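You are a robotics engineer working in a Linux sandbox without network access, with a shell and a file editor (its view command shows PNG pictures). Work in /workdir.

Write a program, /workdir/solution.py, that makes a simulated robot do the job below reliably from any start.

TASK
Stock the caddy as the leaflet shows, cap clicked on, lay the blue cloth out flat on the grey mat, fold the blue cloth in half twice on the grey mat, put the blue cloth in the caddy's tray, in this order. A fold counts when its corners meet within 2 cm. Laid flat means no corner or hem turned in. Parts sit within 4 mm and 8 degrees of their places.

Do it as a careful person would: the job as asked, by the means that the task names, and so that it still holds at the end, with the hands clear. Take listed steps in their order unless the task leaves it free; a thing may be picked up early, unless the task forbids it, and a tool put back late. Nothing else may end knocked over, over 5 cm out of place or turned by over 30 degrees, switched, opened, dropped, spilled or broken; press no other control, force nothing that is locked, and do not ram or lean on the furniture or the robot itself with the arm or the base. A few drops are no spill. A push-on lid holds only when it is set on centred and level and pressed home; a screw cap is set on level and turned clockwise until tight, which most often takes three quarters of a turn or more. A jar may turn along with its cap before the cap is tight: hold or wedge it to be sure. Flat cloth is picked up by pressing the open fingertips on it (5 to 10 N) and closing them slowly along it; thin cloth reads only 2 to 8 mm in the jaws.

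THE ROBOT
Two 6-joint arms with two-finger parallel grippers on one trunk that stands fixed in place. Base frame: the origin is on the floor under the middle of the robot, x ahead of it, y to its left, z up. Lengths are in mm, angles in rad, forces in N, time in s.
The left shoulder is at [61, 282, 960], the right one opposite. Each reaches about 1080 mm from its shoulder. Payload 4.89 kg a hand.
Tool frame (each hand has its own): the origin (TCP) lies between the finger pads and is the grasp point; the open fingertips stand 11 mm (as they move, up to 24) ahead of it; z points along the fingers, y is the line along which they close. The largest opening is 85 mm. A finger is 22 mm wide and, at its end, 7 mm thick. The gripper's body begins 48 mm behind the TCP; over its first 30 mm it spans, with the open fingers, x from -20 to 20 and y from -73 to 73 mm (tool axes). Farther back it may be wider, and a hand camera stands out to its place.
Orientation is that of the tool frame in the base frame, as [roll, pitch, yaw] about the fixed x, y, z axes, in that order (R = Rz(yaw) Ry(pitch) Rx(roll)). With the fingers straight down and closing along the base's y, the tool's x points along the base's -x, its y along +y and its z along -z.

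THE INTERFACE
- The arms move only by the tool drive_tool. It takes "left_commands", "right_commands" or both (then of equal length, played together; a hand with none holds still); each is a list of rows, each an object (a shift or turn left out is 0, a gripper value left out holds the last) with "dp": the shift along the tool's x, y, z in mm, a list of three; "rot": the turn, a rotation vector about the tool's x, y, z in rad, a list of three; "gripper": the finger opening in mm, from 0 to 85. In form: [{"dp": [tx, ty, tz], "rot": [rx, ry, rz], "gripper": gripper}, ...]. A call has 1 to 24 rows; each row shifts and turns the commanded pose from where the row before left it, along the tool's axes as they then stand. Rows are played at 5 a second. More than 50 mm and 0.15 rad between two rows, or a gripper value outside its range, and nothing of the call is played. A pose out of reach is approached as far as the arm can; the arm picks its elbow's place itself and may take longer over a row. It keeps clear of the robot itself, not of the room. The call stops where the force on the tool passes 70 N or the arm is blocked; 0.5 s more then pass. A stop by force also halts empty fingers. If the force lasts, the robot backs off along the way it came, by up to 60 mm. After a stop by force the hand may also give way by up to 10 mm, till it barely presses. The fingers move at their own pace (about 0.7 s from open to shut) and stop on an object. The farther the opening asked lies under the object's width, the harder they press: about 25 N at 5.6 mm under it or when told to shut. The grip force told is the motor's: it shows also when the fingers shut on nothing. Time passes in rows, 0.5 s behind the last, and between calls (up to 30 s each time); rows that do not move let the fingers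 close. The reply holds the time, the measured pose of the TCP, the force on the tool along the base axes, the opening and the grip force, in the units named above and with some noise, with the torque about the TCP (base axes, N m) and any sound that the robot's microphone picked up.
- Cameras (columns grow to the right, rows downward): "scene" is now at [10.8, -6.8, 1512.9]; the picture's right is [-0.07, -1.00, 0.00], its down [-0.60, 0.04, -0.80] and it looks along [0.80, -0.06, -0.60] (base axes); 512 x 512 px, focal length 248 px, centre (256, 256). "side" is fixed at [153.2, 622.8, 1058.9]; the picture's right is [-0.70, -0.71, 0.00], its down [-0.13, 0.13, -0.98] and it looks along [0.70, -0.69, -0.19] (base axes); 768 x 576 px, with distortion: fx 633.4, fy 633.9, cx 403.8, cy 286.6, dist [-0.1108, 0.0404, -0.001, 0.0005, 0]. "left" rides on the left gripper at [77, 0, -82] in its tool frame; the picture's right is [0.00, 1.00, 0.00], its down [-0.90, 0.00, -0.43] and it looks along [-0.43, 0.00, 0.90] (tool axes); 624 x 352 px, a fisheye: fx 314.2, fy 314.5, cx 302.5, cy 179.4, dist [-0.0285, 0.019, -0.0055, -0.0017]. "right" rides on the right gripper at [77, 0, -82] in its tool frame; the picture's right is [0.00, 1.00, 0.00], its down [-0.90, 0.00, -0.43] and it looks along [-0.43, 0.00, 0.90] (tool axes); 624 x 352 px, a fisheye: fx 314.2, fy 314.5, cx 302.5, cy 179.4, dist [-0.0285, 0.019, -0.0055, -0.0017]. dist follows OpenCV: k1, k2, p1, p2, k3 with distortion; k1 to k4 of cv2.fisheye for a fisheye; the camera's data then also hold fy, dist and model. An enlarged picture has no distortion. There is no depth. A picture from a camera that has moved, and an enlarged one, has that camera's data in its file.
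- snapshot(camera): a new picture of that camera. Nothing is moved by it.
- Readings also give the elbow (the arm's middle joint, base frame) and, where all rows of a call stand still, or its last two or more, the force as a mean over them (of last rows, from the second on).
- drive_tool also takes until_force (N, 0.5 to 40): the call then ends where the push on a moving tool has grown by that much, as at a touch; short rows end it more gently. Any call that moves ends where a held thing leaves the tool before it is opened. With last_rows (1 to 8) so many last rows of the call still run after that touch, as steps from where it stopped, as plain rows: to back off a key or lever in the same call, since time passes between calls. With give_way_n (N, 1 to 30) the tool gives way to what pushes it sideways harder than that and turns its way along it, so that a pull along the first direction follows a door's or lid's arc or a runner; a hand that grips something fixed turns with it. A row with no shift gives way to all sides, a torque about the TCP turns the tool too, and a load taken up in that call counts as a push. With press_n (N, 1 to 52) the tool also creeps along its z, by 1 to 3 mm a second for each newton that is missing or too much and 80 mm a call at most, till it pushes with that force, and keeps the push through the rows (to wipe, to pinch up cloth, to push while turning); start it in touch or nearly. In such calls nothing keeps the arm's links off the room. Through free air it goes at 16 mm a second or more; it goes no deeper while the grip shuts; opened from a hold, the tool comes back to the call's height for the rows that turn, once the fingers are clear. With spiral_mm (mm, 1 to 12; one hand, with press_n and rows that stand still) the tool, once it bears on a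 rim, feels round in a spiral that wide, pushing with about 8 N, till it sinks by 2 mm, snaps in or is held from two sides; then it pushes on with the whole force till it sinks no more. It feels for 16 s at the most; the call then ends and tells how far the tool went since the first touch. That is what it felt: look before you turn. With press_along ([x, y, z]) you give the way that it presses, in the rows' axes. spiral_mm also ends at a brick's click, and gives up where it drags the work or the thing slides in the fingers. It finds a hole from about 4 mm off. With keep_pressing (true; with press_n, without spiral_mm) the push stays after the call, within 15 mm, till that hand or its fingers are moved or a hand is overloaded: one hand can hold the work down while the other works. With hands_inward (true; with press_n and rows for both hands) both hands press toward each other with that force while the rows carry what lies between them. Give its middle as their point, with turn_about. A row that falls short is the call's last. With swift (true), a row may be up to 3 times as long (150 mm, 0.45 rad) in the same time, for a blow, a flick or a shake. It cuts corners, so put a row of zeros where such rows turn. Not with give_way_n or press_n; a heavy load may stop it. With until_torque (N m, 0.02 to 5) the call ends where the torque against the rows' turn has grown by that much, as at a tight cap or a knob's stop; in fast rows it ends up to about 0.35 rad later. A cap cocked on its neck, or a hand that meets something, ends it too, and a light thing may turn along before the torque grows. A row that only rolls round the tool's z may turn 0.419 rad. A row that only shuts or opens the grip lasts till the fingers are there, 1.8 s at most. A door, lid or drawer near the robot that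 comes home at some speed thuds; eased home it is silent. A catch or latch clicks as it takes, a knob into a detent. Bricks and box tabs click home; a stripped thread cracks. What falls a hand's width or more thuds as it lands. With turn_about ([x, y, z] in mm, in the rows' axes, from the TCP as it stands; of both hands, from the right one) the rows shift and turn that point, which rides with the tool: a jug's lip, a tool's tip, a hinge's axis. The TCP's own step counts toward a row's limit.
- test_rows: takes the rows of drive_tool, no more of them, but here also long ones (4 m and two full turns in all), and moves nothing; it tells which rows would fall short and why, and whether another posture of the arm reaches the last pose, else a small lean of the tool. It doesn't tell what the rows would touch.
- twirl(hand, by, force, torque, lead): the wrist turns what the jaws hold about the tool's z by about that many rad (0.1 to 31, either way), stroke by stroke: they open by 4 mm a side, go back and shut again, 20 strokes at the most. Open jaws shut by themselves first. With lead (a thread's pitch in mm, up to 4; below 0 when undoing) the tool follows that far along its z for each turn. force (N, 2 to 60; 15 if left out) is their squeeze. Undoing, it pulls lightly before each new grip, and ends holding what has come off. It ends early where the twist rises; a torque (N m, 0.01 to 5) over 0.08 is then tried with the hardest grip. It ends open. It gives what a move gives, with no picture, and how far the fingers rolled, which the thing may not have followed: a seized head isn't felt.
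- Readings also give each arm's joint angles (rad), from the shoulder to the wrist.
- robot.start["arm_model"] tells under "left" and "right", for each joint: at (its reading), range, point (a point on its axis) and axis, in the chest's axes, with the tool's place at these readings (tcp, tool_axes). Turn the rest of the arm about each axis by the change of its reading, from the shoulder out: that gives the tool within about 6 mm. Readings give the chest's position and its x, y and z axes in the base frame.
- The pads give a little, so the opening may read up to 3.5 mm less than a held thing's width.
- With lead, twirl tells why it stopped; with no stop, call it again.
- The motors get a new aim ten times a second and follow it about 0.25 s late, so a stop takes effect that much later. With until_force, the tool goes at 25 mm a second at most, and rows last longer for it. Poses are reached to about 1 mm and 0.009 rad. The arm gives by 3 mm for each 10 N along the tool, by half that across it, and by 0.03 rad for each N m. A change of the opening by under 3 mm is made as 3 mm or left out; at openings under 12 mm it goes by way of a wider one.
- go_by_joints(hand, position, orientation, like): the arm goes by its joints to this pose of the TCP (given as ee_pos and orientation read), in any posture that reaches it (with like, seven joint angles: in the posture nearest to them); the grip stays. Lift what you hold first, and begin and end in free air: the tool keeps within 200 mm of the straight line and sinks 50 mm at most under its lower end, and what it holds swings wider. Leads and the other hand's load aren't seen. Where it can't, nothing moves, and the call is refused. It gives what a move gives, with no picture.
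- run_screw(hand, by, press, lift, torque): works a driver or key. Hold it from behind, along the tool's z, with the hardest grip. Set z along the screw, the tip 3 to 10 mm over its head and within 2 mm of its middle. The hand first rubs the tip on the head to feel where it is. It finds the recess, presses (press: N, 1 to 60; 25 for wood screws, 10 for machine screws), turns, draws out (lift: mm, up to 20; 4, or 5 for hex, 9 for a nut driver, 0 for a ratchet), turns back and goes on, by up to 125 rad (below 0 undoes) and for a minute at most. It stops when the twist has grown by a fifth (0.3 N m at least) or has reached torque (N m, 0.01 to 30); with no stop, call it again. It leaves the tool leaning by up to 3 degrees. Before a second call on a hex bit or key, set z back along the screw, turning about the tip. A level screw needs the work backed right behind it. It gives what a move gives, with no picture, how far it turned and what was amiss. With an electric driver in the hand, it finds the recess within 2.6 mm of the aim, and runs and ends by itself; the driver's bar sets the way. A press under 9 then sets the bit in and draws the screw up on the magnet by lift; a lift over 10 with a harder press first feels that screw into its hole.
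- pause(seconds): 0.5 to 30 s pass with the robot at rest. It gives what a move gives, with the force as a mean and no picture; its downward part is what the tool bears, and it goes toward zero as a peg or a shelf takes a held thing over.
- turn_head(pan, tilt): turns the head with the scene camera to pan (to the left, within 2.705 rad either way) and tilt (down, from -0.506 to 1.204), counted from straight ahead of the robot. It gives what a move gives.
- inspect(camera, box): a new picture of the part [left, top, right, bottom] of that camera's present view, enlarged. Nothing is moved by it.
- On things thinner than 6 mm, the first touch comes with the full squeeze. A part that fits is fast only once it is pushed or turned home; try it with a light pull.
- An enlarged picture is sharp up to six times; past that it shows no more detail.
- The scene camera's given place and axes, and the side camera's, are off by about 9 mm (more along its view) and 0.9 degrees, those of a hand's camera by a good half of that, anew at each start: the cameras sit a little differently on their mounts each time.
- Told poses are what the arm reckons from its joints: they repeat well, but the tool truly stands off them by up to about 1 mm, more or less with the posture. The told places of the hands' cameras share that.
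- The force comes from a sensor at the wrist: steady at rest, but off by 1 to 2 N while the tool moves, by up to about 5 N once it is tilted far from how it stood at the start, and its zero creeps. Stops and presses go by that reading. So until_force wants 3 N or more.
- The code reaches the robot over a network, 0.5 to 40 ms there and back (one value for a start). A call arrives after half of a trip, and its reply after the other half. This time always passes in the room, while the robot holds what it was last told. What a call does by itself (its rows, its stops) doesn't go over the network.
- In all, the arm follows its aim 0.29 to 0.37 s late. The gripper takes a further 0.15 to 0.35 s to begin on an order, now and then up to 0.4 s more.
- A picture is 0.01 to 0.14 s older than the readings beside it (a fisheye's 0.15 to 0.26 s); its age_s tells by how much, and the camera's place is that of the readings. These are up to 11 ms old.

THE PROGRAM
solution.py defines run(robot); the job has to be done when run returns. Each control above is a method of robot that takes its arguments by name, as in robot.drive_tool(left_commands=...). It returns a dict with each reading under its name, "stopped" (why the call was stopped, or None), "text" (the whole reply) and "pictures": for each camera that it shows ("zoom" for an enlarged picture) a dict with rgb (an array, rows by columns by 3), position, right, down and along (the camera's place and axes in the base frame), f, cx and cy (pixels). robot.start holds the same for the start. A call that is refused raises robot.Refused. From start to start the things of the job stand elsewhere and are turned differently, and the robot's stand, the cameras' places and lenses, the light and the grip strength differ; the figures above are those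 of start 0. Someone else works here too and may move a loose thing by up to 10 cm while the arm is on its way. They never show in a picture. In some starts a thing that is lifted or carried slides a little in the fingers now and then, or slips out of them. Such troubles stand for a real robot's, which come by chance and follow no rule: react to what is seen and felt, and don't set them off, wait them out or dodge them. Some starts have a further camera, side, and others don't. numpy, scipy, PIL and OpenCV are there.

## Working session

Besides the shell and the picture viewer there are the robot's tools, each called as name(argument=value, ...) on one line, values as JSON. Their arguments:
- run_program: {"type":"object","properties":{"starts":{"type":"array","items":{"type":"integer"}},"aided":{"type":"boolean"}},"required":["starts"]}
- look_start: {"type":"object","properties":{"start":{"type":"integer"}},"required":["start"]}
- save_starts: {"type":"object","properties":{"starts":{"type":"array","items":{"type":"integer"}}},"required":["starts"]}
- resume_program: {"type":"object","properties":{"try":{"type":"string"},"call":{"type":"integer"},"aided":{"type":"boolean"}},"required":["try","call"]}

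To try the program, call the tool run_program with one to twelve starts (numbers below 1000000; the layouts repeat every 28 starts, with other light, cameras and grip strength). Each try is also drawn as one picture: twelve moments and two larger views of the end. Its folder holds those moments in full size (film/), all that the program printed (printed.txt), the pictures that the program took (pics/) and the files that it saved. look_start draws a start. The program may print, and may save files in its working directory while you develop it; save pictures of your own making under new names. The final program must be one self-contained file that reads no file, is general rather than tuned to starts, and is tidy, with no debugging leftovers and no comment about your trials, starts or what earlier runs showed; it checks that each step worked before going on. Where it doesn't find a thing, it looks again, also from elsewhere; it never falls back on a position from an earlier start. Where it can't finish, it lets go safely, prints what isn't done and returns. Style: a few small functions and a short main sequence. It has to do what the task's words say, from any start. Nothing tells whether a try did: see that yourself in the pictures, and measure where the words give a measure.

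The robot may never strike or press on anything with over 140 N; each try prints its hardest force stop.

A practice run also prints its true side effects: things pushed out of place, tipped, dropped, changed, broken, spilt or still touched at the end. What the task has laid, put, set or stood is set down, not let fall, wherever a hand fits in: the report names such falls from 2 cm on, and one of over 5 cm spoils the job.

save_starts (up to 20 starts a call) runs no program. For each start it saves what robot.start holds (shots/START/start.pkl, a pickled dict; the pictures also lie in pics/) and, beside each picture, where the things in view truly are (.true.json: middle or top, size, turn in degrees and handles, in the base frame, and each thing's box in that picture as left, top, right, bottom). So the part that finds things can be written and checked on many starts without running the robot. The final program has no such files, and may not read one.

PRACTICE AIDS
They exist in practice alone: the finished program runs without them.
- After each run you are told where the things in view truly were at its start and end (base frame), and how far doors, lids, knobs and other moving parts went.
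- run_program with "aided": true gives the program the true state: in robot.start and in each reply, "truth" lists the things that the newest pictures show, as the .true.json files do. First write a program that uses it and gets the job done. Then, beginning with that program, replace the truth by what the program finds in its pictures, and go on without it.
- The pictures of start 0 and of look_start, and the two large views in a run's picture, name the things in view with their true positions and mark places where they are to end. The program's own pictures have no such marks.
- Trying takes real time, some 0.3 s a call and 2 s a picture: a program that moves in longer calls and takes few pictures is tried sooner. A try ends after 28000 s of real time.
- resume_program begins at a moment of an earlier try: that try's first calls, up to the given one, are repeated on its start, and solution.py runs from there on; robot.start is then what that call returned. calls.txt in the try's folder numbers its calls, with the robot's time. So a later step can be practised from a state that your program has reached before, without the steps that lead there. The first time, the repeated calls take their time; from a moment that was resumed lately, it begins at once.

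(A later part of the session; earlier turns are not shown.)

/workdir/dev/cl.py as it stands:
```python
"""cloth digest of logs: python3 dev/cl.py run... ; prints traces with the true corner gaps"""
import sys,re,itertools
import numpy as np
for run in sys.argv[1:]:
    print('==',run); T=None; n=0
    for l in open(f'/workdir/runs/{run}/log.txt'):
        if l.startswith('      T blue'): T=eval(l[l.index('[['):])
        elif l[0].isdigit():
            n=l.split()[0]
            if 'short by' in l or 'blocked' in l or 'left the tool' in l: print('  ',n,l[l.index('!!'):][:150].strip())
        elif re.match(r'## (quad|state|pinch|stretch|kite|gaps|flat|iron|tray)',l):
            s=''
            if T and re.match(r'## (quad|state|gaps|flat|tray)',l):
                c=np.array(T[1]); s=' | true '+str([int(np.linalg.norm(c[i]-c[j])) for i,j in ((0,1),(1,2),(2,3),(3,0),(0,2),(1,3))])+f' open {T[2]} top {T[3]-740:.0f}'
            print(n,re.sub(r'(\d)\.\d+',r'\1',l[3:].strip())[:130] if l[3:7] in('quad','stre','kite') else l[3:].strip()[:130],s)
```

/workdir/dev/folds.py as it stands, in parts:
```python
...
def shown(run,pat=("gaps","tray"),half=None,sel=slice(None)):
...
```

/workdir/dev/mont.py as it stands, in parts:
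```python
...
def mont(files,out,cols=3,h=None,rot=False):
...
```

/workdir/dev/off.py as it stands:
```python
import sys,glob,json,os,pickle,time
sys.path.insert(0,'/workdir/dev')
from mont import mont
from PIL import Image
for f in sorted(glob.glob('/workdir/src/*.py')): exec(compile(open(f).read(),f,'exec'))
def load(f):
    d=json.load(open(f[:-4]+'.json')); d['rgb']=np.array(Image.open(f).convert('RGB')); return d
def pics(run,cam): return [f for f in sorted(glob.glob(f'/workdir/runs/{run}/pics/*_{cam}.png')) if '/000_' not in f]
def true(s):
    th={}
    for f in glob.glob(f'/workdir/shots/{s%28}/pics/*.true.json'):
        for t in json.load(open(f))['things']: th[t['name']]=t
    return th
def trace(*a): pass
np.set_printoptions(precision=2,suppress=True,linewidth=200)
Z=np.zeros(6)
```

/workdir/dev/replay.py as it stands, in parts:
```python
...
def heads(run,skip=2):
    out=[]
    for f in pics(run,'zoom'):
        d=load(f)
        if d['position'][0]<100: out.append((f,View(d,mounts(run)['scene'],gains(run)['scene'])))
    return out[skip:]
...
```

run_program(starts=[8,10,21,23,5,12,16,24,1,13,15,17], aided=true)

```text
start 8: the program ran to its end; ended at 418 s after 187 calls; force stops 0; side effects: none; picture: runs/032_start8/film.png
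truly, at the start (base frame, mm): screen cleaner middle [841.0, 284.0, 786.0], turned -52.0 degrees; dust blower middle [947.0, 229.0, 796.0], turned -85.0 degrees; lens brush middle [868.0, 213.0, 787.0], turned -62.0 degrees; swab tube middle [917.0, 282.0, 781.0], turned -92.0 degrees; sprayer cap middle [823.0, 184.0, 753.0], turned -79.0 degrees; blue cloth middle [756.0, 256.0, 757.0], its own corners [[801.0, 354.0, 741.0], [755.0, 279.0, 741.0], [644.0, 172.0, 741.0], [820.0, 243.0, 741.0]], 21% lying open; grey mat top [825.0, -50.0, 740.0], turned -90.0 degrees; caddy's tray top [775.0, -372.0, 744.0], turned -90.0 degrees; screen care caddy middle [800.0, -372.0, 753.0], turned -90.0 degrees
truly, at the end (base frame, mm): screen cleaner middle [841.0, 284.0, 786.0], turned -52.0 degrees; dust blower middle [947.0, 229.0, 796.0], turned -85.0 degrees; lens brush middle [868.0, 213.0, 787.0], turned -62.0 degrees; swab tube middle [917.0, 282.0, 781.0], turned -92.0 degrees; sprayer cap middle [823.0, 184.0, 753.0], turned -79.0 degrees; blue cloth middle [794.0, -36.0, 743.0], its own corners [[929.0, 120.0, 741.0], [644.0, 91.0, 745.0], [661.0, -195.0, 741.0], [912.0, -168.0, 743.0]], 93% lying open; grey mat top [825.0, -50.0, 740.0], turned -90.0 degrees; caddy's tray top [775.0, -372.0, 744.0], turned -90.0 degrees; leaflet middle [1127.0, 37.0, 873.0], turned -102.0 degrees; screen care caddy middle [800.0, -372.0, 753.0], turned -90.0 degrees
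trouble the cloth doesn't lie flat

start 10: the program ran to its end; ended at 285 s after 131 calls; force stops 0; side effects: none; picture: runs/032_start10/film.png
truly, at the start (base frame, mm): screen cleaner middle [850.0, 239.0, 786.0], turned -103.0 degrees; dust blower middle [923.0, 257.0, 796.0], turned -53.0 degrees; lens brush middle [946.0, 166.0, 787.0], turned -95.0 degrees; swab tube middle [1038.0, 342.0, 781.0], turned -116.0 degrees; sprayer cap middle [884.0, 161.0, 753.0], turned -74.0 degrees; blue cloth middle [756.0, 256.0, 757.0], its own corners [[801.0, 354.0, 741.0], [755.0, 279.0, 741.0], [644.0, 172.0, 741.0], [820.0, 243.0, 741.0]], 21% lying open; grey mat top [825.0, -50.0, 740.0], turned -90.0 degrees; caddy's tray top [775.0, -372.0, 744.0], turned -90.0 degrees; screen care caddy middle [800.0, -372.0, 753.0], turned -90.0 degrees
truly, at the end (base frame, mm): screen cleaner middle [850.0, 239.0, 786.0], turned -103.0 degrees; dust blower middle [923.0, 257.0, 796.0], turned -53.0 degrees; lens brush middle [946.0, 166.0, 787.0], turned -95.0 degrees; swab tube middle [1038.0, 342.0, 781.0], turned -116.0 degrees; sprayer cap middle [884.0, 161.0, 753.0], turned -74.0 degrees; blue cloth middle [727.0, -40.0, 743.0], its own corners [[648.0, 106.0, 742.0], [673.0, 109.0, 745.0], [659.0, -181.0, 743.0], [658.0, -191.0, 743.0]], 52% lying open; grey mat top [825.0, -50.0, 740.0], turned -90.0 degrees; caddy's tray top [775.0, -372.0, 744.0], turned -90.0 degrees; screen care caddy middle [800.0, -372.0, 753.0], turned -90.0 degrees

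start 21: the program ran to its end; ended at 444 s after 196 calls; force stops 0; side effects: none; picture: runs/032_start21/film.png
truly, at the start (base frame, mm): screen cleaner middle [865.0, 265.0, 786.0], turned -121.0 degrees; dust blower middle [964.0, 250.0, 796.0], turned -74.0 degrees; lens brush middle [921.0, 162.0, 787.0], turned -79.0 degrees; swab tube middle [950.0, 346.0, 781.0], turned -96.0 degrees; sprayer cap middle [880.0, 183.0, 753.0], turned -98.0 degrees; blue cloth middle [756.0, 256.0, 757.0], its own corners [[801.0, 354.0, 741.0], [755.0, 279.0, 741.0], [644.0, 172.0, 741.0], [820.0, 243.0, 741.0]], 21% lying open; grey mat top [825.0, -50.0, 740.0], turned -90.0 degrees; caddy's tray top [775.0, -372.0, 744.0], turned -90.0 degrees; screen care caddy middle [800.0, -372.0, 753.0], turned -90.0 degrees
truly, at the end (base frame, mm): screen cleaner middle [865.0, 265.0, 786.0], turned -121.0 degrees; dust blower middle [964.0, 250.0, 796.0], turned -74.0 degrees; lens brush middle [921.0, 162.0, 787.0], turned -79.0 degrees; swab tube middle [950.0, 346.0, 781.0], turned -96.0 degrees; sprayer cap middle [880.0, 183.0, 753.0], turned -98.0 degrees; blue cloth middle [790.0, -14.0, 743.0], its own corners [[923.0, 142.0, 741.0], [651.0, 96.0, 741.0], [655.0, -167.0, 742.0], [936.0, -147.0, 741.0]], 91% lying open; grey mat top [825.0, -50.0, 740.0], turned -90.0 degrees; caddy's tray top [775.0, -372.0, 744.0], turned -90.0 degrees; screen care caddy middle [800.0, -372.0, 753.0], turned -90.0 degrees
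trouble the cloth doesn't lie flat

start 23: the program ran to its end; ended at 436 s after 194 calls; force stops 0; side effects: none; picture: runs/032_start23/film.png
truly, at the start (base frame, mm): screen cleaner middle [908.0, 287.0, 786.0], turned -112.0 degrees; dust blower middle [1001.0, 167.0, 796.0], turned -100.0 degrees; lens brush middle [924.0, 210.0, 787.0], turned -84.0 degrees; swab tube middle [981.0, 360.0, 781.0], turned -69.0 degrees; sprayer cap middle [836.0, 222.0, 753.0], turned -82.0 degrees; blue cloth middle [756.0, 256.0, 757.0], its own corners [[801.0, 354.0, 741.0], [755.0, 279.0, 741.0], [644.0, 172.0, 741.0], [820.0, 243.0, 741.0]], 21% lying open; grey mat top [825.0, -50.0, 740.0], turned -90.0 degrees; caddy's tray top [775.0, -372.0, 744.0], turned -90.0 degrees; screen care caddy middle [800.0, -372.0, 753.0], turned -90.0 degrees
truly, at the end (base frame, mm): screen cleaner middle [908.0, 287.0, 786.0], turned -112.0 degrees; dust blower middle [1001.0, 167.0, 796.0], turned -100.0 degrees; lens brush middle [924.0, 210.0, 787.0], turned -84.0 degrees; swab tube middle [981.0, 360.0, 781.0], turned -69.0 degrees; sprayer cap middle [836.0, 222.0, 753.0], turned -82.0 degrees; blue cloth middle [804.0, -25.0, 745.0], its own corners [[873.0, 120.0, 745.0], [680.0, 130.0, 741.0], [664.0, -168.0, 741.0], [892.0, -167.0, 752.0]], 78% lying open; grey mat top [825.0, -50.0, 740.0], turned -90.0 degrees; caddy's tray top [775.0, -372.0, 744.0], turned -90.0 degrees; leaflet middle [1130.0, -115.0, 873.0], turned -88.0 degrees; screen care caddy middle [800.0, -372.0, 753.0], turned -90.0 degrees
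trouble the cloth doesn't lie flat

start 5: the program ran to its end; ended at 344 s after 171 calls; force stops 0; side effects: none; picture: runs/032_start5/film.png
truly, at the start (base frame, mm): screen cleaner middle [871.0, 349.0, 786.0], turned -117.0 degrees; dust blower middle [857.0, 277.0, 796.0], turned -107.0 degrees; lens brush middle [900.0, 216.0, 787.0], turned -90.0 degrees; swab tube middle [1006.0, 361.0, 781.0], turned -85.0 degrees; sprayer cap middle [865.0, 166.0, 753.0], turned -99.0 degrees; blue cloth middle [756.0, 256.0, 757.0], its own corners [[801.0, 354.0, 741.0], [755.0, 279.0, 741.0], [644.0, 172.0, 741.0], [820.0, 243.0, 741.0]], 21% lying open; grey mat top [825.0, -50.0, 740.0], turned -90.0 degrees; caddy's tray top [775.0, -372.0, 744.0], turned -90.0 degrees; screen care caddy middle [800.0, -372.0, 753.0], turned -90.0 degrees
truly, at the end (base frame, mm): screen cleaner middle [871.0, 349.0, 786.0], turned -117.0 degrees; dust blower middle [857.0, 277.0, 796.0], turned -107.0 degrees; lens brush middle [900.0, 216.0, 787.0], turned -90.0 degrees; swab tube middle [1006.0, 361.0, 781.0], turned -85.0 degrees; sprayer cap middle [865.0, 166.0, 753.0], turned -99.0 degrees; blue cloth middle [730.0, -131.0, 748.0], its own corners [[667.0, -29.0, 742.0], [647.0, -47.0, 745.0], [656.0, -109.0, 741.0], [699.0, -82.0, 741.0]], 30% lying open; grey mat top [825.0, -50.0, 740.0], turned -90.0 degrees; caddy's tray top [775.0, -372.0, 744.0], turned -90.0 degrees; screen care caddy middle [800.0, -372.0, 753.0], turned -90.0 degrees

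start 12: the program ran to its end; ended at 442 s after 196 calls; force stops 0; side effects: none; picture: runs/032_start12/film.png
truly, at the start (base frame, mm): screen cleaner middle [1013.0, 310.0, 786.0], turned -97.0 degrees; dust blower middle [940.0, 214.0, 796.0], turned -97.0 degrees; lens brush middle [869.0, 226.0, 787.0], turned -82.0 degrees; swab tube middle [901.0, 284.0, 781.0], turned -70.0 degrees; sprayer cap middle [840.0, 173.0, 753.0], turned -73.0 degrees; blue cloth middle [756.0, 256.0, 757.0], its own corners [[801.0, 354.0, 741.0], [755.0, 279.0, 741.0], [644.0, 172.0, 741.0], [820.0, 243.0, 741.0]], 21% lying open; grey mat top [825.0, -50.0, 740.0], turned -90.0 degrees; caddy's tray top [775.0, -372.0, 744.0], turned -90.0 degrees
truly, at the end (base frame, mm): screen cleaner middle [1013.0, 310.0, 786.0], turned -97.0 degrees; dust blower middle [940.0, 214.0, 796.0], turned -97.0 degrees; lens brush middle [869.0, 226.0, 787.0], turned -82.0 degrees; swab tube middle [901.0, 284.0, 781.0], turned -70.0 degrees; sprayer cap middle [840.0, 173.0, 753.0], turned -73.0 degrees; blue cloth middle [797.0, -24.0, 743.0], its own corners [[939.0, 125.0, 743.0], [658.0, 123.0, 741.0], [658.0, -173.0, 741.0], [890.0, -127.0, 743.0]], 95% lying open; grey mat top [825.0, -50.0, 740.0], turned -90.0 degrees; caddy's tray top [775.0, -372.0, 744.0], turned -90.0 degrees; leaflet middle [1142.0, -46.0, 873.0], turned -109.0 degrees; screen care caddy middle [800.0, -372.0, 753.0], turned -90.0 degrees
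trouble the cloth doesn't lie flat

start 16: the program ran to its end; ended at 378 s after 177 calls; force stops 0; side effects: none; picture: runs/032_start16/film.png
truly, at the start (base frame, mm): screen cleaner middle [837.0, 293.0, 786.0], turned -98.0 degrees; dust blower middle [898.0, 281.0, 796.0], turned -104.0 degrees; lens brush middle [944.0, 192.0, 787.0], turned -86.0 degrees; swab tube middle [871.0, 369.0, 781.0], turned -53.0 degrees; sprayer cap middle [862.0, 179.0, 753.0], turned -121.0 degrees; blue cloth middle [756.0, 256.0, 757.0], its own corners [[801.0, 354.0, 741.0], [755.0, 279.0, 741.0], [644.0, 172.0, 741.0], [820.0, 243.0, 741.0]], 21% lying open; grey mat top [825.0, -50.0, 740.0], turned -90.0 degrees; caddy's tray top [775.0, -372.0, 744.0], turned -90.0 degrees; screen care caddy middle [800.0, -372.0, 753.0], turned -90.0 degrees
truly, at the end (base frame, mm): screen cleaner middle [837.0, 293.0, 786.0], turned -98.0 degrees; dust blower middle [898.0, 281.0, 796.0], turned -104.0 degrees; lens brush middle [944.0, 192.0, 787.0], turned -86.0 degrees; swab tube middle [871.0, 369.0, 781.0], turned -53.0 degrees; sprayer cap middle [862.0, 179.0, 753.0], turned -121.0 degrees; blue cloth middle [772.0, -38.0, 742.0], its own corners [[916.0, 111.0, 741.0], [626.0, 108.0, 743.0], [626.0, -188.0, 747.0], [918.0, -184.0, 741.0]], 100% lying open; grey mat top [825.0, -50.0, 740.0], turned -90.0 degrees; caddy's tray top [775.0, -372.0, 744.0], turned -90.0 degrees; screen care caddy middle [800.0, -372.0, 753.0], turned -90.0 degrees
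trouble the cloth doesn't lie flat

start 24: the program ran to its end; ended at 438 s after 197 calls; force stops 0; side effects: none; picture: runs/032_start24/film.png
truly, at the start (base frame, mm): screen cleaner middle [972.0, 298.0, 786.0], turned -62.0 degrees; dust blower middle [905.0, 245.0, 796.0], turned -85.0 degrees; lens brush middle [935.0, 174.0, 787.0], turned -92.0 degrees; swab tube middle [859.0, 341.0, 781.0], turned -66.0 degrees; sprayer cap middle [835.0, 171.0, 753.0], turned -85.0 degrees; blue cloth middle [756.0, 256.0, 757.0], its own corners [[801.0, 354.0, 741.0], [755.0, 279.0, 741.0], [644.0, 172.0, 741.0], [820.0, 243.0, 741.0]], 21% lying open; grey mat top [825.0, -50.0, 740.0], turned -90.0 degrees; caddy's tray top [775.0, -372.0, 744.0], turned -90.0 degrees; screen care caddy middle [800.0, -372.0, 753.0], turned -90.0 degrees
truly, at the end (base frame, mm): screen cleaner middle [972.0, 298.0, 786.0], turned -62.0 degrees; dust blower middle [905.0, 245.0, 796.0], turned -85.0 degrees; lens brush middle [935.0, 174.0, 787.0], turned -92.0 degrees; swab tube middle [859.0, 341.0, 781.0], turned -66.0 degrees; sprayer cap middle [835.0, 171.0, 753.0], turned -85.0 degrees; blue cloth middle [791.0, -18.0, 742.0], its own corners [[653.0, 134.0, 743.0], [641.0, -160.0, 744.0], [906.0, -170.0, 742.0], [931.0, 108.0, 752.0]], 91% lying open; grey mat top [825.0, -50.0, 740.0], turned -90.0 degrees; caddy's tray top [775.0, -372.0, 744.0], turned -90.0 degrees; leaflet middle [1122.0, -38.0, 873.0], turned -103.0 degrees; screen care caddy middle [800.0, -372.0, 753.0], turned -90.0 degrees
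trouble the cloth doesn't lie flat

start 1: the program ran to its end; ended at 474 s after 197 calls; force stops 0; side effects: none; picture: runs/032_start1/film.png
truly, at the start (base frame, mm): screen cleaner middle [1001.0, 185.0, 786.0], turned -68.0 degrees; dust blower middle [864.0, 264.0, 796.0], turned -91.0 degrees; lens brush middle [948.0, 209.0, 787.0], turned -77.0 degrees; swab tube middle [855.0, 364.0, 781.0], turned -53.0 degrees; sprayer cap middle [856.0, 199.0, 753.0], turned -101.0 degrees; blue cloth middle [756.0, 256.0, 757.0], its own corners [[801.0, 354.0, 741.0], [755.0, 279.0, 741.0], [644.0, 172.0, 741.0], [820.0, 243.0, 741.0]], 21% lying open; grey mat top [825.0, -50.0, 740.0], turned -90.0 degrees; caddy's tray top [775.0, -372.0, 744.0], turned -90.0 degrees; screen care caddy middle [800.0, -372.0, 753.0], turned -90.0 degrees
truly, at the end (base frame, mm): screen cleaner middle [1001.0, 185.0, 786.0], turned -68.0 degrees; dust blower middle [864.0, 264.0, 796.0], turned -91.0 degrees; lens brush middle [948.0, 209.0, 787.0], turned -77.0 degrees; swab tube middle [855.0, 364.0, 781.0], turned -53.0 degrees; sprayer cap middle [856.0, 199.0, 753.0], turned -101.0 degrees; blue cloth middle [742.0, -48.0, 751.0], its own corners [[705.0, 95.0, 745.0], [652.0, -139.0, 753.0], [821.0, -115.0, 741.0], [755.0, 64.0, 744.0]], 51% lying open; grey mat top [825.0, -50.0, 740.0], turned -90.0 degrees; caddy's tray top [775.0, -372.0, 744.0], turned -90.0 degrees; leaflet middle [1112.0, -77.0, 873.0], turned -79.0 degrees; screen care caddy middle [800.0, -372.0, 753.0], turned -90.0 degrees
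trouble the cloth doesn't lie flat

start 13: the program ran to its end; ended at 467 s after 206 calls; force stops 0; side effects: none; picture: runs/032_start13/film.png
truly, at the start (base frame, mm): screen cleaner middle [916.0, 299.0, 786.0], turned -79.0 degrees; dust blower middle [863.0, 237.0, 796.0], turned -76.0 degrees; lens brush middle [950.0, 206.0, 787.0], turned -115.0 degrees; swab tube middle [980.0, 343.0, 781.0], turned -63.0 degrees; sprayer cap middle [819.0, 174.0, 753.0], turned -65.0 degrees; blue cloth middle [756.0, 256.0, 757.0], its own corners [[801.0, 354.0, 741.0], [755.0, 279.0, 741.0], [644.0, 172.0, 741.0], [820.0, 243.0, 741.0]], 21% lying open; grey mat top [825.0, -50.0, 740.0], turned -90.0 degrees; caddy's tray top [775.0, -372.0, 744.0], turned -90.0 degrees; screen care caddy middle [800.0, -372.0, 753.0], turned -90.0 degrees
truly, at the end (base frame, mm): screen cleaner middle [916.0, 299.0, 786.0], turned -79.0 degrees; dust blower middle [863.0, 237.0, 796.0], turned -76.0 degrees; lens brush middle [950.0, 206.0, 787.0], turned -114.0 degrees; swab tube middle [980.0, 343.0, 781.0], turned -63.0 degrees; sprayer cap middle [819.0, 174.0, 753.0], turned -65.0 degrees; blue cloth middle [793.0, -21.0, 743.0], its own corners [[934.0, 127.0, 743.0], [653.0, 122.0, 741.0], [649.0, -172.0, 741.0], [934.0, -161.0, 744.0]], 95% lying open; grey mat top [825.0, -50.0, 740.0], turned -90.0 degrees; caddy's tray top [775.0, -372.0, 744.0], turned -90.0 degrees; screen care caddy middle [800.0, -372.0, 753.0], turned -90.0 degrees
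trouble the cloth doesn't lie flat

start 15: the program ran to its end; ended at 370 s after 173 calls; force stops 0; side effects: none; picture: runs/032_start15/film.png
truly, at the start (base frame, mm): screen cleaner middle [866.0, 301.0, 786.0], turned -108.0 degrees; dust blower middle [1015.0, 248.0, 796.0], turned -104.0 degrees; lens brush middle [935.0, 163.0, 787.0], turned -90.0 degrees; swab tube middle [852.0, 244.0, 781.0], turned -81.0 degrees; sprayer cap middle [862.0, 166.0, 753.0], turned -72.0 degrees; blue cloth middle [756.0, 256.0, 757.0], its own corners [[801.0, 354.0, 741.0], [755.0, 279.0, 741.0], [644.0, 172.0, 741.0], [820.0, 243.0, 741.0]], 21% lying open; grey mat top [825.0, -50.0, 740.0], turned -90.0 degrees; caddy's tray top [775.0, -372.0, 744.0], turned -90.0 degrees; screen care caddy middle [800.0, -372.0, 753.0], turned -90.0 degrees
truly, at the end (base frame, mm): screen cleaner middle [866.0, 301.0, 786.0], turned -108.0 degrees; dust blower middle [1015.0, 248.0, 796.0], turned -104.0 degrees; lens brush middle [935.0, 163.0, 787.0], turned -90.0 degrees; swab tube middle [852.0, 244.0, 781.0], turned -81.0 degrees; sprayer cap middle [862.0, 166.0, 753.0], turned -72.0 degrees; blue cloth middle [758.0, -95.0, 748.0], its own corners [[735.0, 35.0, 741.0], [670.0, -15.0, 746.0], [658.0, -93.0, 743.0], [821.0, -39.0, 744.0]], 38% lying open; grey mat top [825.0, -50.0, 740.0], turned -90.0 degrees; caddy's tray top [775.0, -372.0, 744.0], turned -90.0 degrees; screen care caddy middle [800.0, -372.0, 753.0], turned -90.0 degrees

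start 17: the program ran to its end; ended at 373 s after 162 calls; force stops 0; side effects: none; picture: runs/032_start17/film.png
truly, at the start (base frame, mm): screen cleaner middle [840.0, 335.0, 786.0], turned -57.0 degrees; dust blower middle [1006.0, 187.0, 796.0], turned -88.0 degrees; lens brush middle [917.0, 214.0, 787.0], turned -105.0 degrees; swab tube middle [864.0, 236.0, 781.0], turned -101.0 degrees; sprayer cap middle [919.0, 164.0, 753.0], turned -65.0 degrees; blue cloth middle [756.0, 256.0, 757.0], its own corners [[801.0, 354.0, 741.0], [755.0, 279.0, 741.0], [644.0, 172.0, 741.0], [820.0, 243.0, 741.0]], 21% lying open; grey mat top [825.0, -50.0, 740.0], turned -90.0 degrees; caddy's tray top [775.0, -372.0, 744.0], turned -90.0 degrees; screen care caddy middle [800.0, -372.0, 753.0], turned -90.0 degrees
truly, at the end (base frame, mm): screen cleaner middle [840.0, 335.0, 786.0], turned -57.0 degrees; dust blower middle [1006.0, 187.0, 796.0], turned -88.0 degrees; lens brush middle [917.0, 214.0, 787.0], turned -105.0 degrees; swab tube middle [864.0, 236.0, 781.0], turned -101.0 degrees; sprayer cap middle [919.0, 164.0, 753.0], turned -65.0 degrees; blue cloth middle [721.0, -119.0, 749.0], its own corners [[635.0, -28.0, 744.0], [659.0, -22.0, 748.0], [647.0, -111.0, 744.0], [667.0, -109.0, 741.0]], 31% lying open; grey mat top [825.0, -50.0, 740.0], turned -90.0 degrees; caddy's tray top [775.0, -372.0, 744.0], turned -90.0 degrees; screen care caddy middle [800.0, -372.0, 753.0], turned -90.0 degrees
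```

```bash
cd /workdir; python3 dev/cl.py $(ls runs | grep ^032) | grep -v -e stretch -e "pinch {'left': (2\.[0-9], [0-9.]*), 'right': (2" | sed -E 's/([0-9]{2,3})\.[0-9]+/\1/g; s/  +/ /g' | cut -c1-150
```

```text
== 032_start1
43 flat variant {'rounds': 7, 'press': 7, 'gather': 28, 'delta': 0} 
45 state 0.228 [150 124 104 249] [24. 31 8.84 15] 
55 pinch {'left': (2.4, 24), 'right': (7.5, 4.6)} 
57 pinch {'right': (0.0, 4.0)} 
63 pinch {'right': (8.1, 3.6)} 
65 pinch {'right': (0.0, 3.3)} 
65 pinch give up ['left'] 
76 state 0.388 [ 80 289 199 311 ] [12 30 20 55] | true [63, 222, 102, 241, 188, 250] open 0.37 top 40
86 pinch {'left': (3.6, 21), 'right': (6.9, 21)} 
88 pinch {'right': (3.6, 24)} 
98 state 0.348 [150 160 334 166] [20 23 33 42] | true [90, 110, 41, 159, 161, 129] open 0.32 top 59
118 state 0.530 [227 302 141 243] [21 45 18 19] | true [60, 252, 122, 245, 272, 253] open 0.51 top 35
138 state 0.548 [179 258 181 276] [22 16 20 19] | true [279, 81, 199, 190, 322, 208] open 0.51 top 36
158 state 0.668 [257 286 299 194] [22 28 17 40] | true [107, 224, 228, 238, 319, 145] open 0.63 top 38
168 pinch {'left': (2.7, 25), 'right': (7.2, 3.6)} 
170 pinch {'right': (2.7, 4.1)} 
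180 state 0.440 [155 280 127 308] [32 16 17 44] | true [195, 164, 225, 108, 329, 123] open 0.44 top 29
== 032_start10
43 flat variant {'rounds': 7, 'press': 4, 'gather': 28, 'delta': 12} 
45 state 0.228 [150 122 104 249] [23 30 8.7 16] 
55 pinch {'left': (2.4, 21), 'right': (5.6, 2.5)} 
57 pinch {'right': (2.4, 28)} 
67 state 0.557 [261 234 294 135] [14 13 27 14] | true [134, 258, 208, 209, 338, 226] open 0.53 top 39
89 state 0.929 [280 296 272 288] [4.5 3.67 4.8 9.12] | true [281, 284, 274, 294, 408, 393] open 0.91 top 14
111 state 0.958 [292 283 299 280] [4.99 6.09 3.78 2.97] | true [280, 290, 279, 296, 407, 402] open 0.93 top 15
131 gaps 1.088 [300 147 297 169] [5.77 4.78 8.38 3.38] | true [25, 290, 10, 297, 287, 300] open 0.52 top 13
== 032_start12
44 flat variant {'rounds': 7, 'press': 4, 'gather': 36, 'delta': 12} 
46 state 0.228 [150 123 105 250] [23 31 9.55 17] 
56 pinch {'left': (7.2, 2.3), 'right': (6.8, 3.3)} 
68 state 0.583 [204 270 168 285] [23 16 21 8.9 ] | true [120, 282, 193, 201, 336, 225] open 0.54 top 41
88 state 0.680 [298 292 137 297] [14 48 37 11] | true [108, 280, 241, 253, 333, 289] open 0.67 top 32
110 state 0.925 [285 293 275 287] [ 5.29 27 5.77 8.95] | true [280, 281, 248, 257, 406, 344] open 0.91 top 15
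110 iron right [ 922 -170] False 
121 iron left [656 121] False 
135 state 0.971 [287 292 294 293] [ 3.52 27 5.16 3.79] | true [290, 292, 255, 256, 409, 360] open 0.96 top 11
145 pinch {'left': (2.3, 19), 'right': (0.0, 15)} 
151 pinch {'right': (2.3, 4.9)} 
163 state 0.938 [294 262 296 291] [4.62 1.92 4.34 6.37] | true [288, 293, 221, 279, 409, 351] open 0.89 top 23
185 state 0.956 [297 277 294 288] [ 3.53 2.83 23 3.73] | true [281, 296, 246, 259, 409, 352] open 0.96 top 11
185 iron right [ 934 -171] False 
== 032_start13
43 flat variant {'rounds': 7, 'press': 7, 'gather': 28, 'delta': 0} 
45 state 0.230 [150 124 106 250] [24 31 8.21 16] 
55 pinch {'left': (6.4, 5.3), 'right': (7.0, 4.9)} 
57 pinch {'left': (8.0, 2.7), 'right': (7.0, 3.2)} 
59 pinch {'left': (2.6, 22), 'right': (0.0, 11)} 
65 pinch {'right': (1.6, 25)} 
75 state 0.533 [208 281 133 272] [ 8.8 7.3 13 14] | true [69, 280, 199, 201, 312, 216] open 0.48 top 40
85 pinch {'left': (0.0, 20), 'right': (2.6, 25)} 
91 pinch {'left': (2.6, 26)} 
103 state 0.380 [175 180 129 312] [18 34 28 19] | true [136, 208, 239, 222, 328, 113] open 0.39 top 31
113 pinch {'left': (2.6, 25), 'right': (6.1, 2.9)} 
115 pinch {'right': (3.2, 21)} 
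125 state 0.568 [249 154 312 222] [15 18 27 39 ] | true [179, 265, 185, 207, 365, 204] open 0.55 top 26
135 pinch {'left': (2.6, 25), 'right': (6.1, 2.7)} 
137 pinch {'right': (3.8, 25)} 
149 state 0.835 [239 260 295 291] [36 29 4.83 8.47] | true [292, 276, 233, 260, 399, 347] open 0.83 top 25
159 pinch {'left': (1.9, 26), 'right': (1.9, 25)} 
171 state 0.846 [290 217 307 281 ] [4.05 4.43 8.55 5.11] | true [261, 287, 217, 227, 395, 293] open 0.8 top 22
181 pinch {'left': (2.6, 25), 'right': (5.8, 2.7)} 
183 pinch {'right': (2.6, 21)} 
195 state 0.955 [296 285 290 281] [1.81 7.76 5.25 3.77] | true [277, 290, 279, 288, 404, 397] open 0.93 top 10
195 iron right [ 649 -171] False 
== 032_start15
44 flat variant {'rounds': 7, 'press': 7, 'gather': 28, 'delta': 0} 
46 state 0.229 [151 123 106 250] [23 29 9.33 15 ] 
56 pinch {'left': (2.8, 27), 'right': (5.6, 4.8)} 
58 pinch {'right': (2.4, 21)} 
68 state 0.613 [295 237 273 150] [10 11 28 15] | true [110, 288, 211, 207, 336, 238] open 0.58 top 38
90 state 0.861 [242 294 264 293] [ 6.12 11 1.59 23 ] | true [287, 277, 222, 282, 383, 370] open 0.86 top 20
112 state 0.955 [295 276 297 285] [8.34 2.24 3.78 4.38] | true [284, 292, 257, 283, 410, 379] open 0.94 top 15
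112 iron left [641 108] False 
125 state 0.979 [296 282 296 291] [3.22 1.99 6.56 4.6 ] | true [293, 296, 261, 282, 413, 387] open 0.94 top 16
135 pinch {'left': (1.6, 27), 'right': (2.4, 28)} 
145 gaps 1.018 [301 149 295 147] [ 5.38 5.94 4.2 10] | true [5, 296, 27, 282, 299, 279] open 0.5 top 13
161 pinch {'left': (2.4, 28), 'right': (9.6, 27)} 
173 gaps 1.623 [165 165 208 251] [12 10 10 52] | true [82, 78, 171, 113, 149, 152] open 0.38 top 31
== 032_start16
43 flat variant {'rounds': 7, 'press': 4, 'gather': 36, 'delta': 12} 
45 state 0.233 [149 127 106 248] [24 31 8.89 15] 
55 pinch {'left': (2.9, 42), 'right': (1.9, 42)} 
65 state 0.632 [213 272 203 286] [14 16 41 11] | true [143, 288, 180, 209, 357, 214] open 0.59 top 35
75 pinch {'left': (1.9, 41), 'right': (1.9, 42)} 
87 state 0.867 [295 234 293 281] [12 22 4.25 3.26] | true [288, 273, 247, 292, 387, 389] open 0.88 top 25
97 pinch {'left': (1.9, 42), 'right': (1.9, 43)} 
109 state 0.972 [295 280 298 290] [10 6.74 2.46 3.47] | true [285, 289, 283, 298, 409, 407] open 0.97 top 14
109 iron left [638 116] False 
122 state 0.989 [297 285 297 294] [5.05 8.05 2.9 2.85] | true [293, 293, 287, 295, 412, 413] open 0.99 top 13
132 pinch {'left': (1.9, 42), 'right': (1.9, 43)} 
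144 state 0.908 [297 286 299 242] [18 8.39 4.17 3.07] | true [260, 283, 289, 297, 406, 391] open 0.91 top 21
154 pinch {'left': (1.9, 42), 'right': (1.9, 42)} 
166 state 0.984 [296 287 298 290] [5.56 7.02 2.99 3.93] | true [288, 293, 286, 297, 412, 410] open 0.97 top 11
166 iron right [ 638 -174] False 
== 032_start17
44 flat variant {'rounds': 7, 'press': 7, 'gather': 28, 'delta': 0} 
46 state 0.230 [150 124 106 250] [24 31 8.58 16] 
56 pinch {'left': (6.8, 3.0), 'right': (6.8, 4.3)} 
58 pinch {'left': (8.8, 5.1), 'right': (2.0, 33)} 
60 pinch {'left': (5.5, 22)} 
70 state 0.626 [281 237 282 167] [10 10 31 31] | true [110, 287, 237, 271, 349, 294] open 0.6 top 35
92 state 0.865 [296 232 291 284] [15 6.72 4.5 3.9 ] | true [291, 287, 223, 290, 378, 392] open 0.87 top 22
114 state 0.975 [295 289 297 283] [4.28 2.34 3.73 3.1 ] | true [284, 293, 289, 295, 415, 405] open 0.98 top 12
134 gaps 1.087 [305 148 296 168] [10 4.3 6.32 4.21] | true [24, 291, 10, 296, 287, 300] open 0.52 top 13
162 gaps 1.356 [184 160 183 162] [6.01 6.3 8.83 3.79] | true [25, 89, 20, 87, 83, 87] open 0.31 top 29
== 032_start21
44 flat variant {'rounds': 7, 'press': 4, 'gather': 28, 'delta': 12} 
46 state 0.227 [149 123 104 249] [24 31 9.61 16] 
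56 pinch {'left': (5.5, 8.1), 'right': (4.3, 7.6)} 
66 state 0.632 [290 217 262 185] [14 8.43 25 17] | true [152, 290, 190, 205, 351, 234] open 0.59 top 37
76 pinch {'left': (1.9, 34), 'right': (3.1, 35)} 
88 state 0.811 [247 276 252 295] [12 20 1.93 7.79] | true [255, 257, 199, 283, 378, 323] open 0.81 top 20
98 pinch {'left': (2.4, 35), 'right': (1.9, 34)} 
110 state 0.907 [296 252 298 294] [13 14 16 10] | true [285, 287, 192, 264, 406, 307] open 0.89 top 15
120 pinch {'left': (1.9, 34), 'right': (1.9, 34)} 
132 state 0.838 [295 248 295 247] [7.51 3.39 6.66 4.59] | true [252, 252, 222, 281, 373, 338] open 0.84 top 14
142 pinch {'left': (1.9, 34), 'right': (1.9, 35)} 
154 state 0.968 [297 290 295 285 ] [17 13 6.74 2.83] | true [283, 284, 278, 285, 402, 397] open 0.94 top 18
154 iron left [638 102] False 
163 iron right [ 655 -194] False 
177 state 0.984 [296 292 295 289] [7.93 6.32 7.11 4.15] | true [289, 291, 288, 286, 415, 401] open 0.96 top 14
187 pinch {'left': (3.1, 5.4), 'right': (2.9, 3.9)} 
== 032_start23
43 flat variant {'rounds': 7, 'press': 4, 'gather': 28, 'delta': 12} 
45 state 0.227 [151 123 105 250] [24 31 9.02 15] 
55 pinch {'left': (2.3, 45), 'right': (6.1, 7.1)} 
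57 pinch {'right': (1.9, 44)} 
67 state 0.605 [287 220 277 161 ] [ 9.42 24 15 15] | true [121, 284, 180, 202, 336, 219] open 0.56 top 38
77 pinch {'left': (1.9, 45), 'right': (1.9, 44)} 
87 state 0.646 [254 308 147 282] [ 7.4 38 21 14] | true [125, 281, 238, 289, 343, 322] open 0.64 top 30
97 pinch {'left': (2.3, 44), 'right': (1.9, 44)} 
109 state 0.890 [264 285 266 297] [ 4.89 8.65 10 9.15] | true [235, 294, 248, 277, 383, 364] open 0.86 top 18
119 pinch {'left': (2.3, 44), 'right': (1.9, 44)} 
131 state 0.883 [249 290 270 297] [ 6.16 14 8.39 5.34] | true [250, 293, 229, 285, 379, 370] open 0.86 top 17
141 pinch {'left': (1.9, 44), 'right': (2.3, 44)} 
153 state 0.856 [252 294 251 298] [6.69 2.58 5.1 3.32] | true [215, 295, 230, 292, 365, 371] open 0.83 top 20
163 pinch {'left': (1.9, 45), 'right': (1.9, 45)} 
175 state 0.883 [297 255 293 264] [4.03 3.68 5.51 8.62] | true [241, 296, 237, 293, 385, 373] open 0.87 top 15
185 pinch {'left': (1.9, 43), 'right': (2.3, 45)} 
== 032_start24
43 flat variant {'rounds': 7, 'press': 4, 'gather': 36, 'delta': 12} 
45 state 0.229 [150 123 106 249] [25 31 9.9 15] 
55 pinch {'left': (4.3, 2.7), 'right': (6.6, 4.5)} 
57 pinch {'right': (7.4, 4.0)} 
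59 pinch {'right': (0.0, 16)} 
65 pinch {'right': (6.6, 5.5)} 
67 pinch {'right': (7.4, 3.3)} 
69 pinch {'right': (3.1, 27)} 
79 state 0.604 [288 208 285 171] [12 26 18 20 ] | true [128, 278, 170, 211, 325, 237] open 0.57 top 39
89 pinch {'left': (4.3, 2.5), 'right': (2.3, 28)} 
99 state 0.591 [208 304 174 260] [13 20 21 14] | true [282, 128, 211, 172, 352, 205] open 0.57 top 24
121 state 0.783 [230 294 242 288] [17 4.9 5.8 16] | true [291, 182, 284, 185, 362, 318] open 0.8 top 22
143 state 0.958 [289 298 274 292] [ 7.85 5.35 20 6.06] | true [295, 287, 274, 279, 412, 389] open 0.94 top 13
165 state 0.961 [294 282 296 281 ] [ 2.33 3.65 4.49 12] | true [291, 285, 281, 273, 410, 388] open 0.96 top 19
165 iron left [933 117] False 
178 state 0.977 [295 285 297. 286] [ 2.64 2.82 3.38 10] | true [292, 290, 291, 282, 412, 404] open 0.96 top 13
== 032_start5
43 flat variant {'rounds': 7, 'press': 4, 'gather': 36, 'delta': 12} 
45 state 0.228 [151 123 104 250] [22 31 9.51 16] 
65 state 0.549 [200 257 148 296] [10 17 26 15] | true [72, 287, 223, 235, 327, 251] open 0.51 top 31
87 state 0.890 [290 250 292 282] [8.08 7.59 5.18 3.68] | true [277, 290, 251, 293, 396, 390] open 0.88 top 17
109 state 0.965 [296 276 294 292] [9.07 3.23 3.09 4.5 ] | true [283, 293, 285, 294, 412, 404] open 0.97 top 12
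109 iron left [631 115] False 
121 state 0.959 [294 278 295 289] [6.33 1.87 3.04 5.03] | true [283, 291, 285, 294, 412, 403] open 0.97 top 12
141 gaps 1.040 [298 154 298 149] [4.7 3.08 2.19 5.98] | true [7, 293, 11, 297, 297, 293] open 0.5 top 12
171 gaps 1.298 [179 158 186 161] [18 16 16 4.49] | true [27, 62, 50, 61, 80, 62] open 0.3 top 33
== 032_start8
43 flat variant {'rounds': 7, 'press': 4, 'gather': 28, 'delta': 12} 
45 state 0.230 [150 124 107 249] [24 30 8.1 15] 
55 pinch {'left': (2.0, 40), 'right': (6.4, 5.8)} 
57 pinch {'right': (2.4, 31)} 
67 state 0.470 [248 195 300 115] [12 19 14 11] | true [112, 226, 154, 197, 293, 197] open 0.44 top 38
77 pinch {'left': (5.9, 32), 'right': (2.0, 35)} 
79 pinch {'left': (4.0, 33)} 
89 state 0.583 [241 303 118 282] [ 8.96 22 17 9.57] | true [101, 276, 184, 230, 313, 259] open 0.56 top 30
111 state 0.900 [290 271 296 270] [20 22 9.29 10 ] | true [284, 268, 272, 278, 405, 373] open 0.9 top 20
133 state 0.929 [296 273 296 274] [9.66 4.68 6.84 7.1 ] | true [275, 284, 254, 288, 410, 368] open 0.92 top 17
155 state 0.950 [297 278 293 281] [11 3.72 5.15 6.12] | true [278, 285, 279, 290, 409, 392] open 0.94 top 11
155 iron left [646 128] False 
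168 state 0.941 [295 280 293 276] [12 4. 4.94 6.18] | true [275, 280, 280, 290, 408, 387] open 0.94 top 13
```

```bash
cd /workdir; cat > /tmp/t.py <<'E'
exec(open('/workdir/dev/folds.py').read().split("if __name__")[0])
ims=[]
for s in (5,17,15):
    r=f'032_start{s}'; H=heads(r,0)
    g=shown(r,('gaps',))
    ims+=[g[0]]+[cv2.resize(v.rgb.clip(0,255).astype(np.uint8),(400,400)) for f,v in H[-3:-1]]+[g[1]]
mont(ims,'/tmp/a.png',4,400)
E
python3 /tmp/t.py; grep -A14 "^## gaps" runs/032_start5/log.txt | head -5 | cut -c1-220; tail -42 runs/032_start5/log.txt | grep -v "T blue" | cut -c1-200
```

```text
## gaps 1.040 [298.09 154.54 298.27 149.34] [4.7  3.08 2.19 5.98]
142 291.6 drive left=19 right=19 l[792.6, -16.5, 832.7] F[2.4, 0.7, 1.8] w70.0 g0.1 r[662.7, -39.9, 833.5] F[0.7, 0.0, -0.5] w70.0 g0.1
143 292.8 drive left=3 right=3 l[792.3, -16.4, 835.1] F[1.8, 0.4, 1.0] w70.0 g0.0 r[662.9, -39.9, 834.4] F[0.5, 0.3, -1.1] w70.0 g0.1
144 None inspe camera=left box=[189, 28, 419, 186]
145 None inspe camera=right box=[187, 34, 418, 191]
150 301.9 drive left=2 right=2 press_n=4 l[789.0, -19.1, 765.8] F[2.6, 1.3, 4.2] w44.8 g0.5 r[665.5, -35.8, 764.7] F[-1.0, -0.8, 4.2] w45.6 g0.3
151 303.3 drive left=2 right=2 press_n=4 l[786.3, -18.7, 766.3] F[3.5, 0.7, 4.6] w40.0 g0.1 r[667.7, -35.9, 765.2] F[0.1, -0.5, 5.4] w40.7 g0.7
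152 304.7 drive left=2 right=2 press_n=4 l[784.2, -18.2, 766.8] F[3.4, 0.1, 4.8] w34.9 g0.0 r[670.7, -35.9, 765.9] F[0.0, -0.1, 5.3] w34.9 g0.6
153 306.1 drive left=2 right=2 press_n=4 l[781.1, -18.2, 767.3] F[2.6, 0.8, 2.4] w30.0 g0.1 r[673.4, -35.9, 766.5] F[-0.9, -0.1, 5.2] w29.3 g0.2
154 307.5 drive left=2 right=2 press_n=4 l[778.8, -18.2, 767.7] F[3.4, 0.5, 5.0] w23.9 g0.1 r[675.1, -36.2, 766.9] F[-0.2, -0.3, 3.8] w23.9 g0.1
155 308.9 drive left=2 right=2 press_n=4 l[776.6, -17.9, 767.8] F[3.0, 0.8, 3.7] w18.8 g0.0 r[677.4, -36.8, 767.3] F[-1.0, -0.3, 5.8] w18.3 g0.0
156 310.3 drive left=2 right=2 press_n=4 l[773.6, -18.5, 768.1] F[3.2, 0.6, 4.0] w14.0 g0.3 r[680.2, -36.9, 767.4] F[-1.0, -0.7, 4.3] w14.4 g0.5
157 311.7 drive left=2 right=2 press_n=4 l[770.8, -18.7, 768.5] F[2.5, 0.6, 2.4] w9.7 g0.4 r[682.9, -36.3, 767.4] F[-1.5, 0.0, 4.9] w8.8 g0.7
158 313.1 drive left=2 right=2 press_n=4 l[768.1, -18.5, 768.5] F[1.0, 0.9, 3.8] w4.1 g3.1 r[685.8, -36.4, 767.2] F[1.0, 0.1, 4.6] w5.2 g2.3
159 315.5 drive left=7 right=7 press_n=2 l[766.7, -18.4, 768.7] F[-4.1, 0.3, 2.1] w2.4 g41.8 r[687.3, -37.3, 767.5] F[6.2, -0.1, 2.2] w2.8 g41.7
## pinch {'left': (2.4, 41.8), 'right': (2.8, 41.7)}
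160 319.1 drive left=15 right=15 l[765.9, -17.6, 944.1] F[-1.5, 0.1, 1.7] w2.4 g41.9 r[687.8, -36.0, 942.4] F[3.9, -0.3, -0.5] w2.8 g41.6
161 None inspe camera=scene box=[219, 243, 300, 303]
162 324.6 drive left=24 right=24 l[768.2, 96.9, 918.0] F[-3.1, 0.5, 1.5] w2.4 g41.6 r[689.7, 77.6, 918.6] F[5.6, 0.5, -0.5] w2.8 g42.2
163 330.0 drive left=24 right=24 l[768.7, -138.6, 789.1] F[-4.4, 0.3, 1.9] w2.4 g41.6 r[689.1, -155.5, 789.0] F[7.3, 0.3, -0.7] w2.8 g41.9
164 331.0 drive left=2 right=2 l[768.6, -148.9, 775.8] F[-5.6, 0.3, 2.3] w2.8 g42.0 r[688.3, -165.7, 775.1] F[9.4, -0.2, 0.6] w2.8 g41.8
165 None inspe camera=scene box=[240, 258, 305, 318]
166 333.9 drive left=2 right=2 l[767.5, -148.7, 774.9] F[2.1, 0.6, 1.5] w30.4 g0.3 r[689.5, -165.6, 775.2] F[0.8, -0.2, 0.1] w29.5 g0.1
167 335.1 drive left=3 right=3 l[770.8, -148.4, 820.9] F[1.7, -0.1, 1.2] w30.4 g0.1 r[687.2, -165.6, 818.9] F[1.2, -0.6, -0.6] w29.5 g0.1
168 336.3 drive left=3 right=3 l[770.6, -148.2, 891.6] F[2.5, 0.4, 1.1] w30.4 g0.0 r[687.7, -165.5, 888.7] F[0.5, 0.1, -0.3] w29.5 g0.1
169 340.3 drive left=16 l[600.6, 480.4, 1099.4] F[0.0, 0.4, 0.2] w30.4 g0.0
170 343.9 drive right=15 r[600.0, -480.3, 1100.8] F[-0.3, 0.1, -0.2] w29.5 g0.0
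171 None inspe camera=scene box=[200, 239, 352, 339]
## gaps 1.298 [179.7  158.03 186.79 161.81] [18.14 16.41 16.06  4.49]
```

View /tmp/a.png

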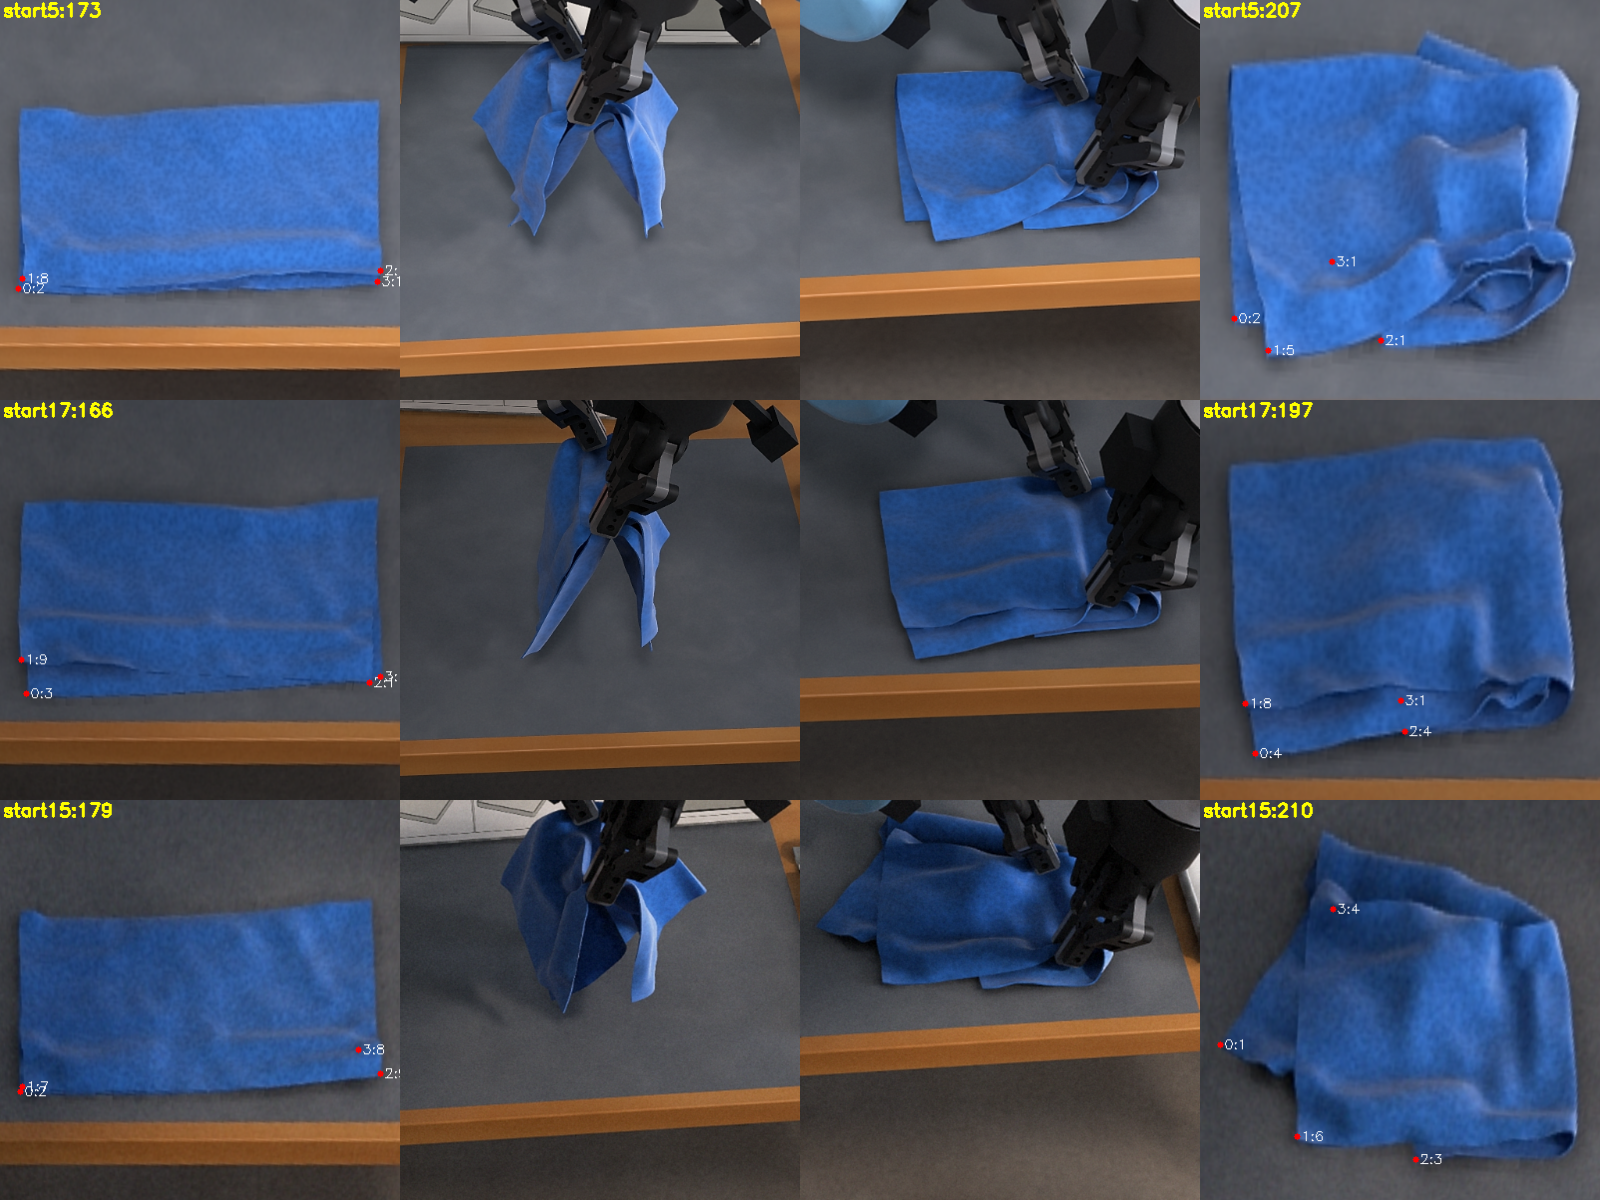

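```bash
cd /workdir; cat > dev/unr.py <<'E'
import sys
exec(open('/workdir/dev/folds.py').read().split("if __name__")[0])
n=int(sys.argv[1]); ims=[]
for r in sys.argv[2:]:
    row=shown(r,('state',),180,slice(1,1+n))
    ims+=row+[np.zeros((5,5,3),np.uint8)]*(n-len(row))
mont(ims,'/tmp/a.png',n,1600//n)
E
python3 dev/unr.py 5 032_start12 032_start21 032_start23 032_start24 032_start8
```

```text
(no output)
```

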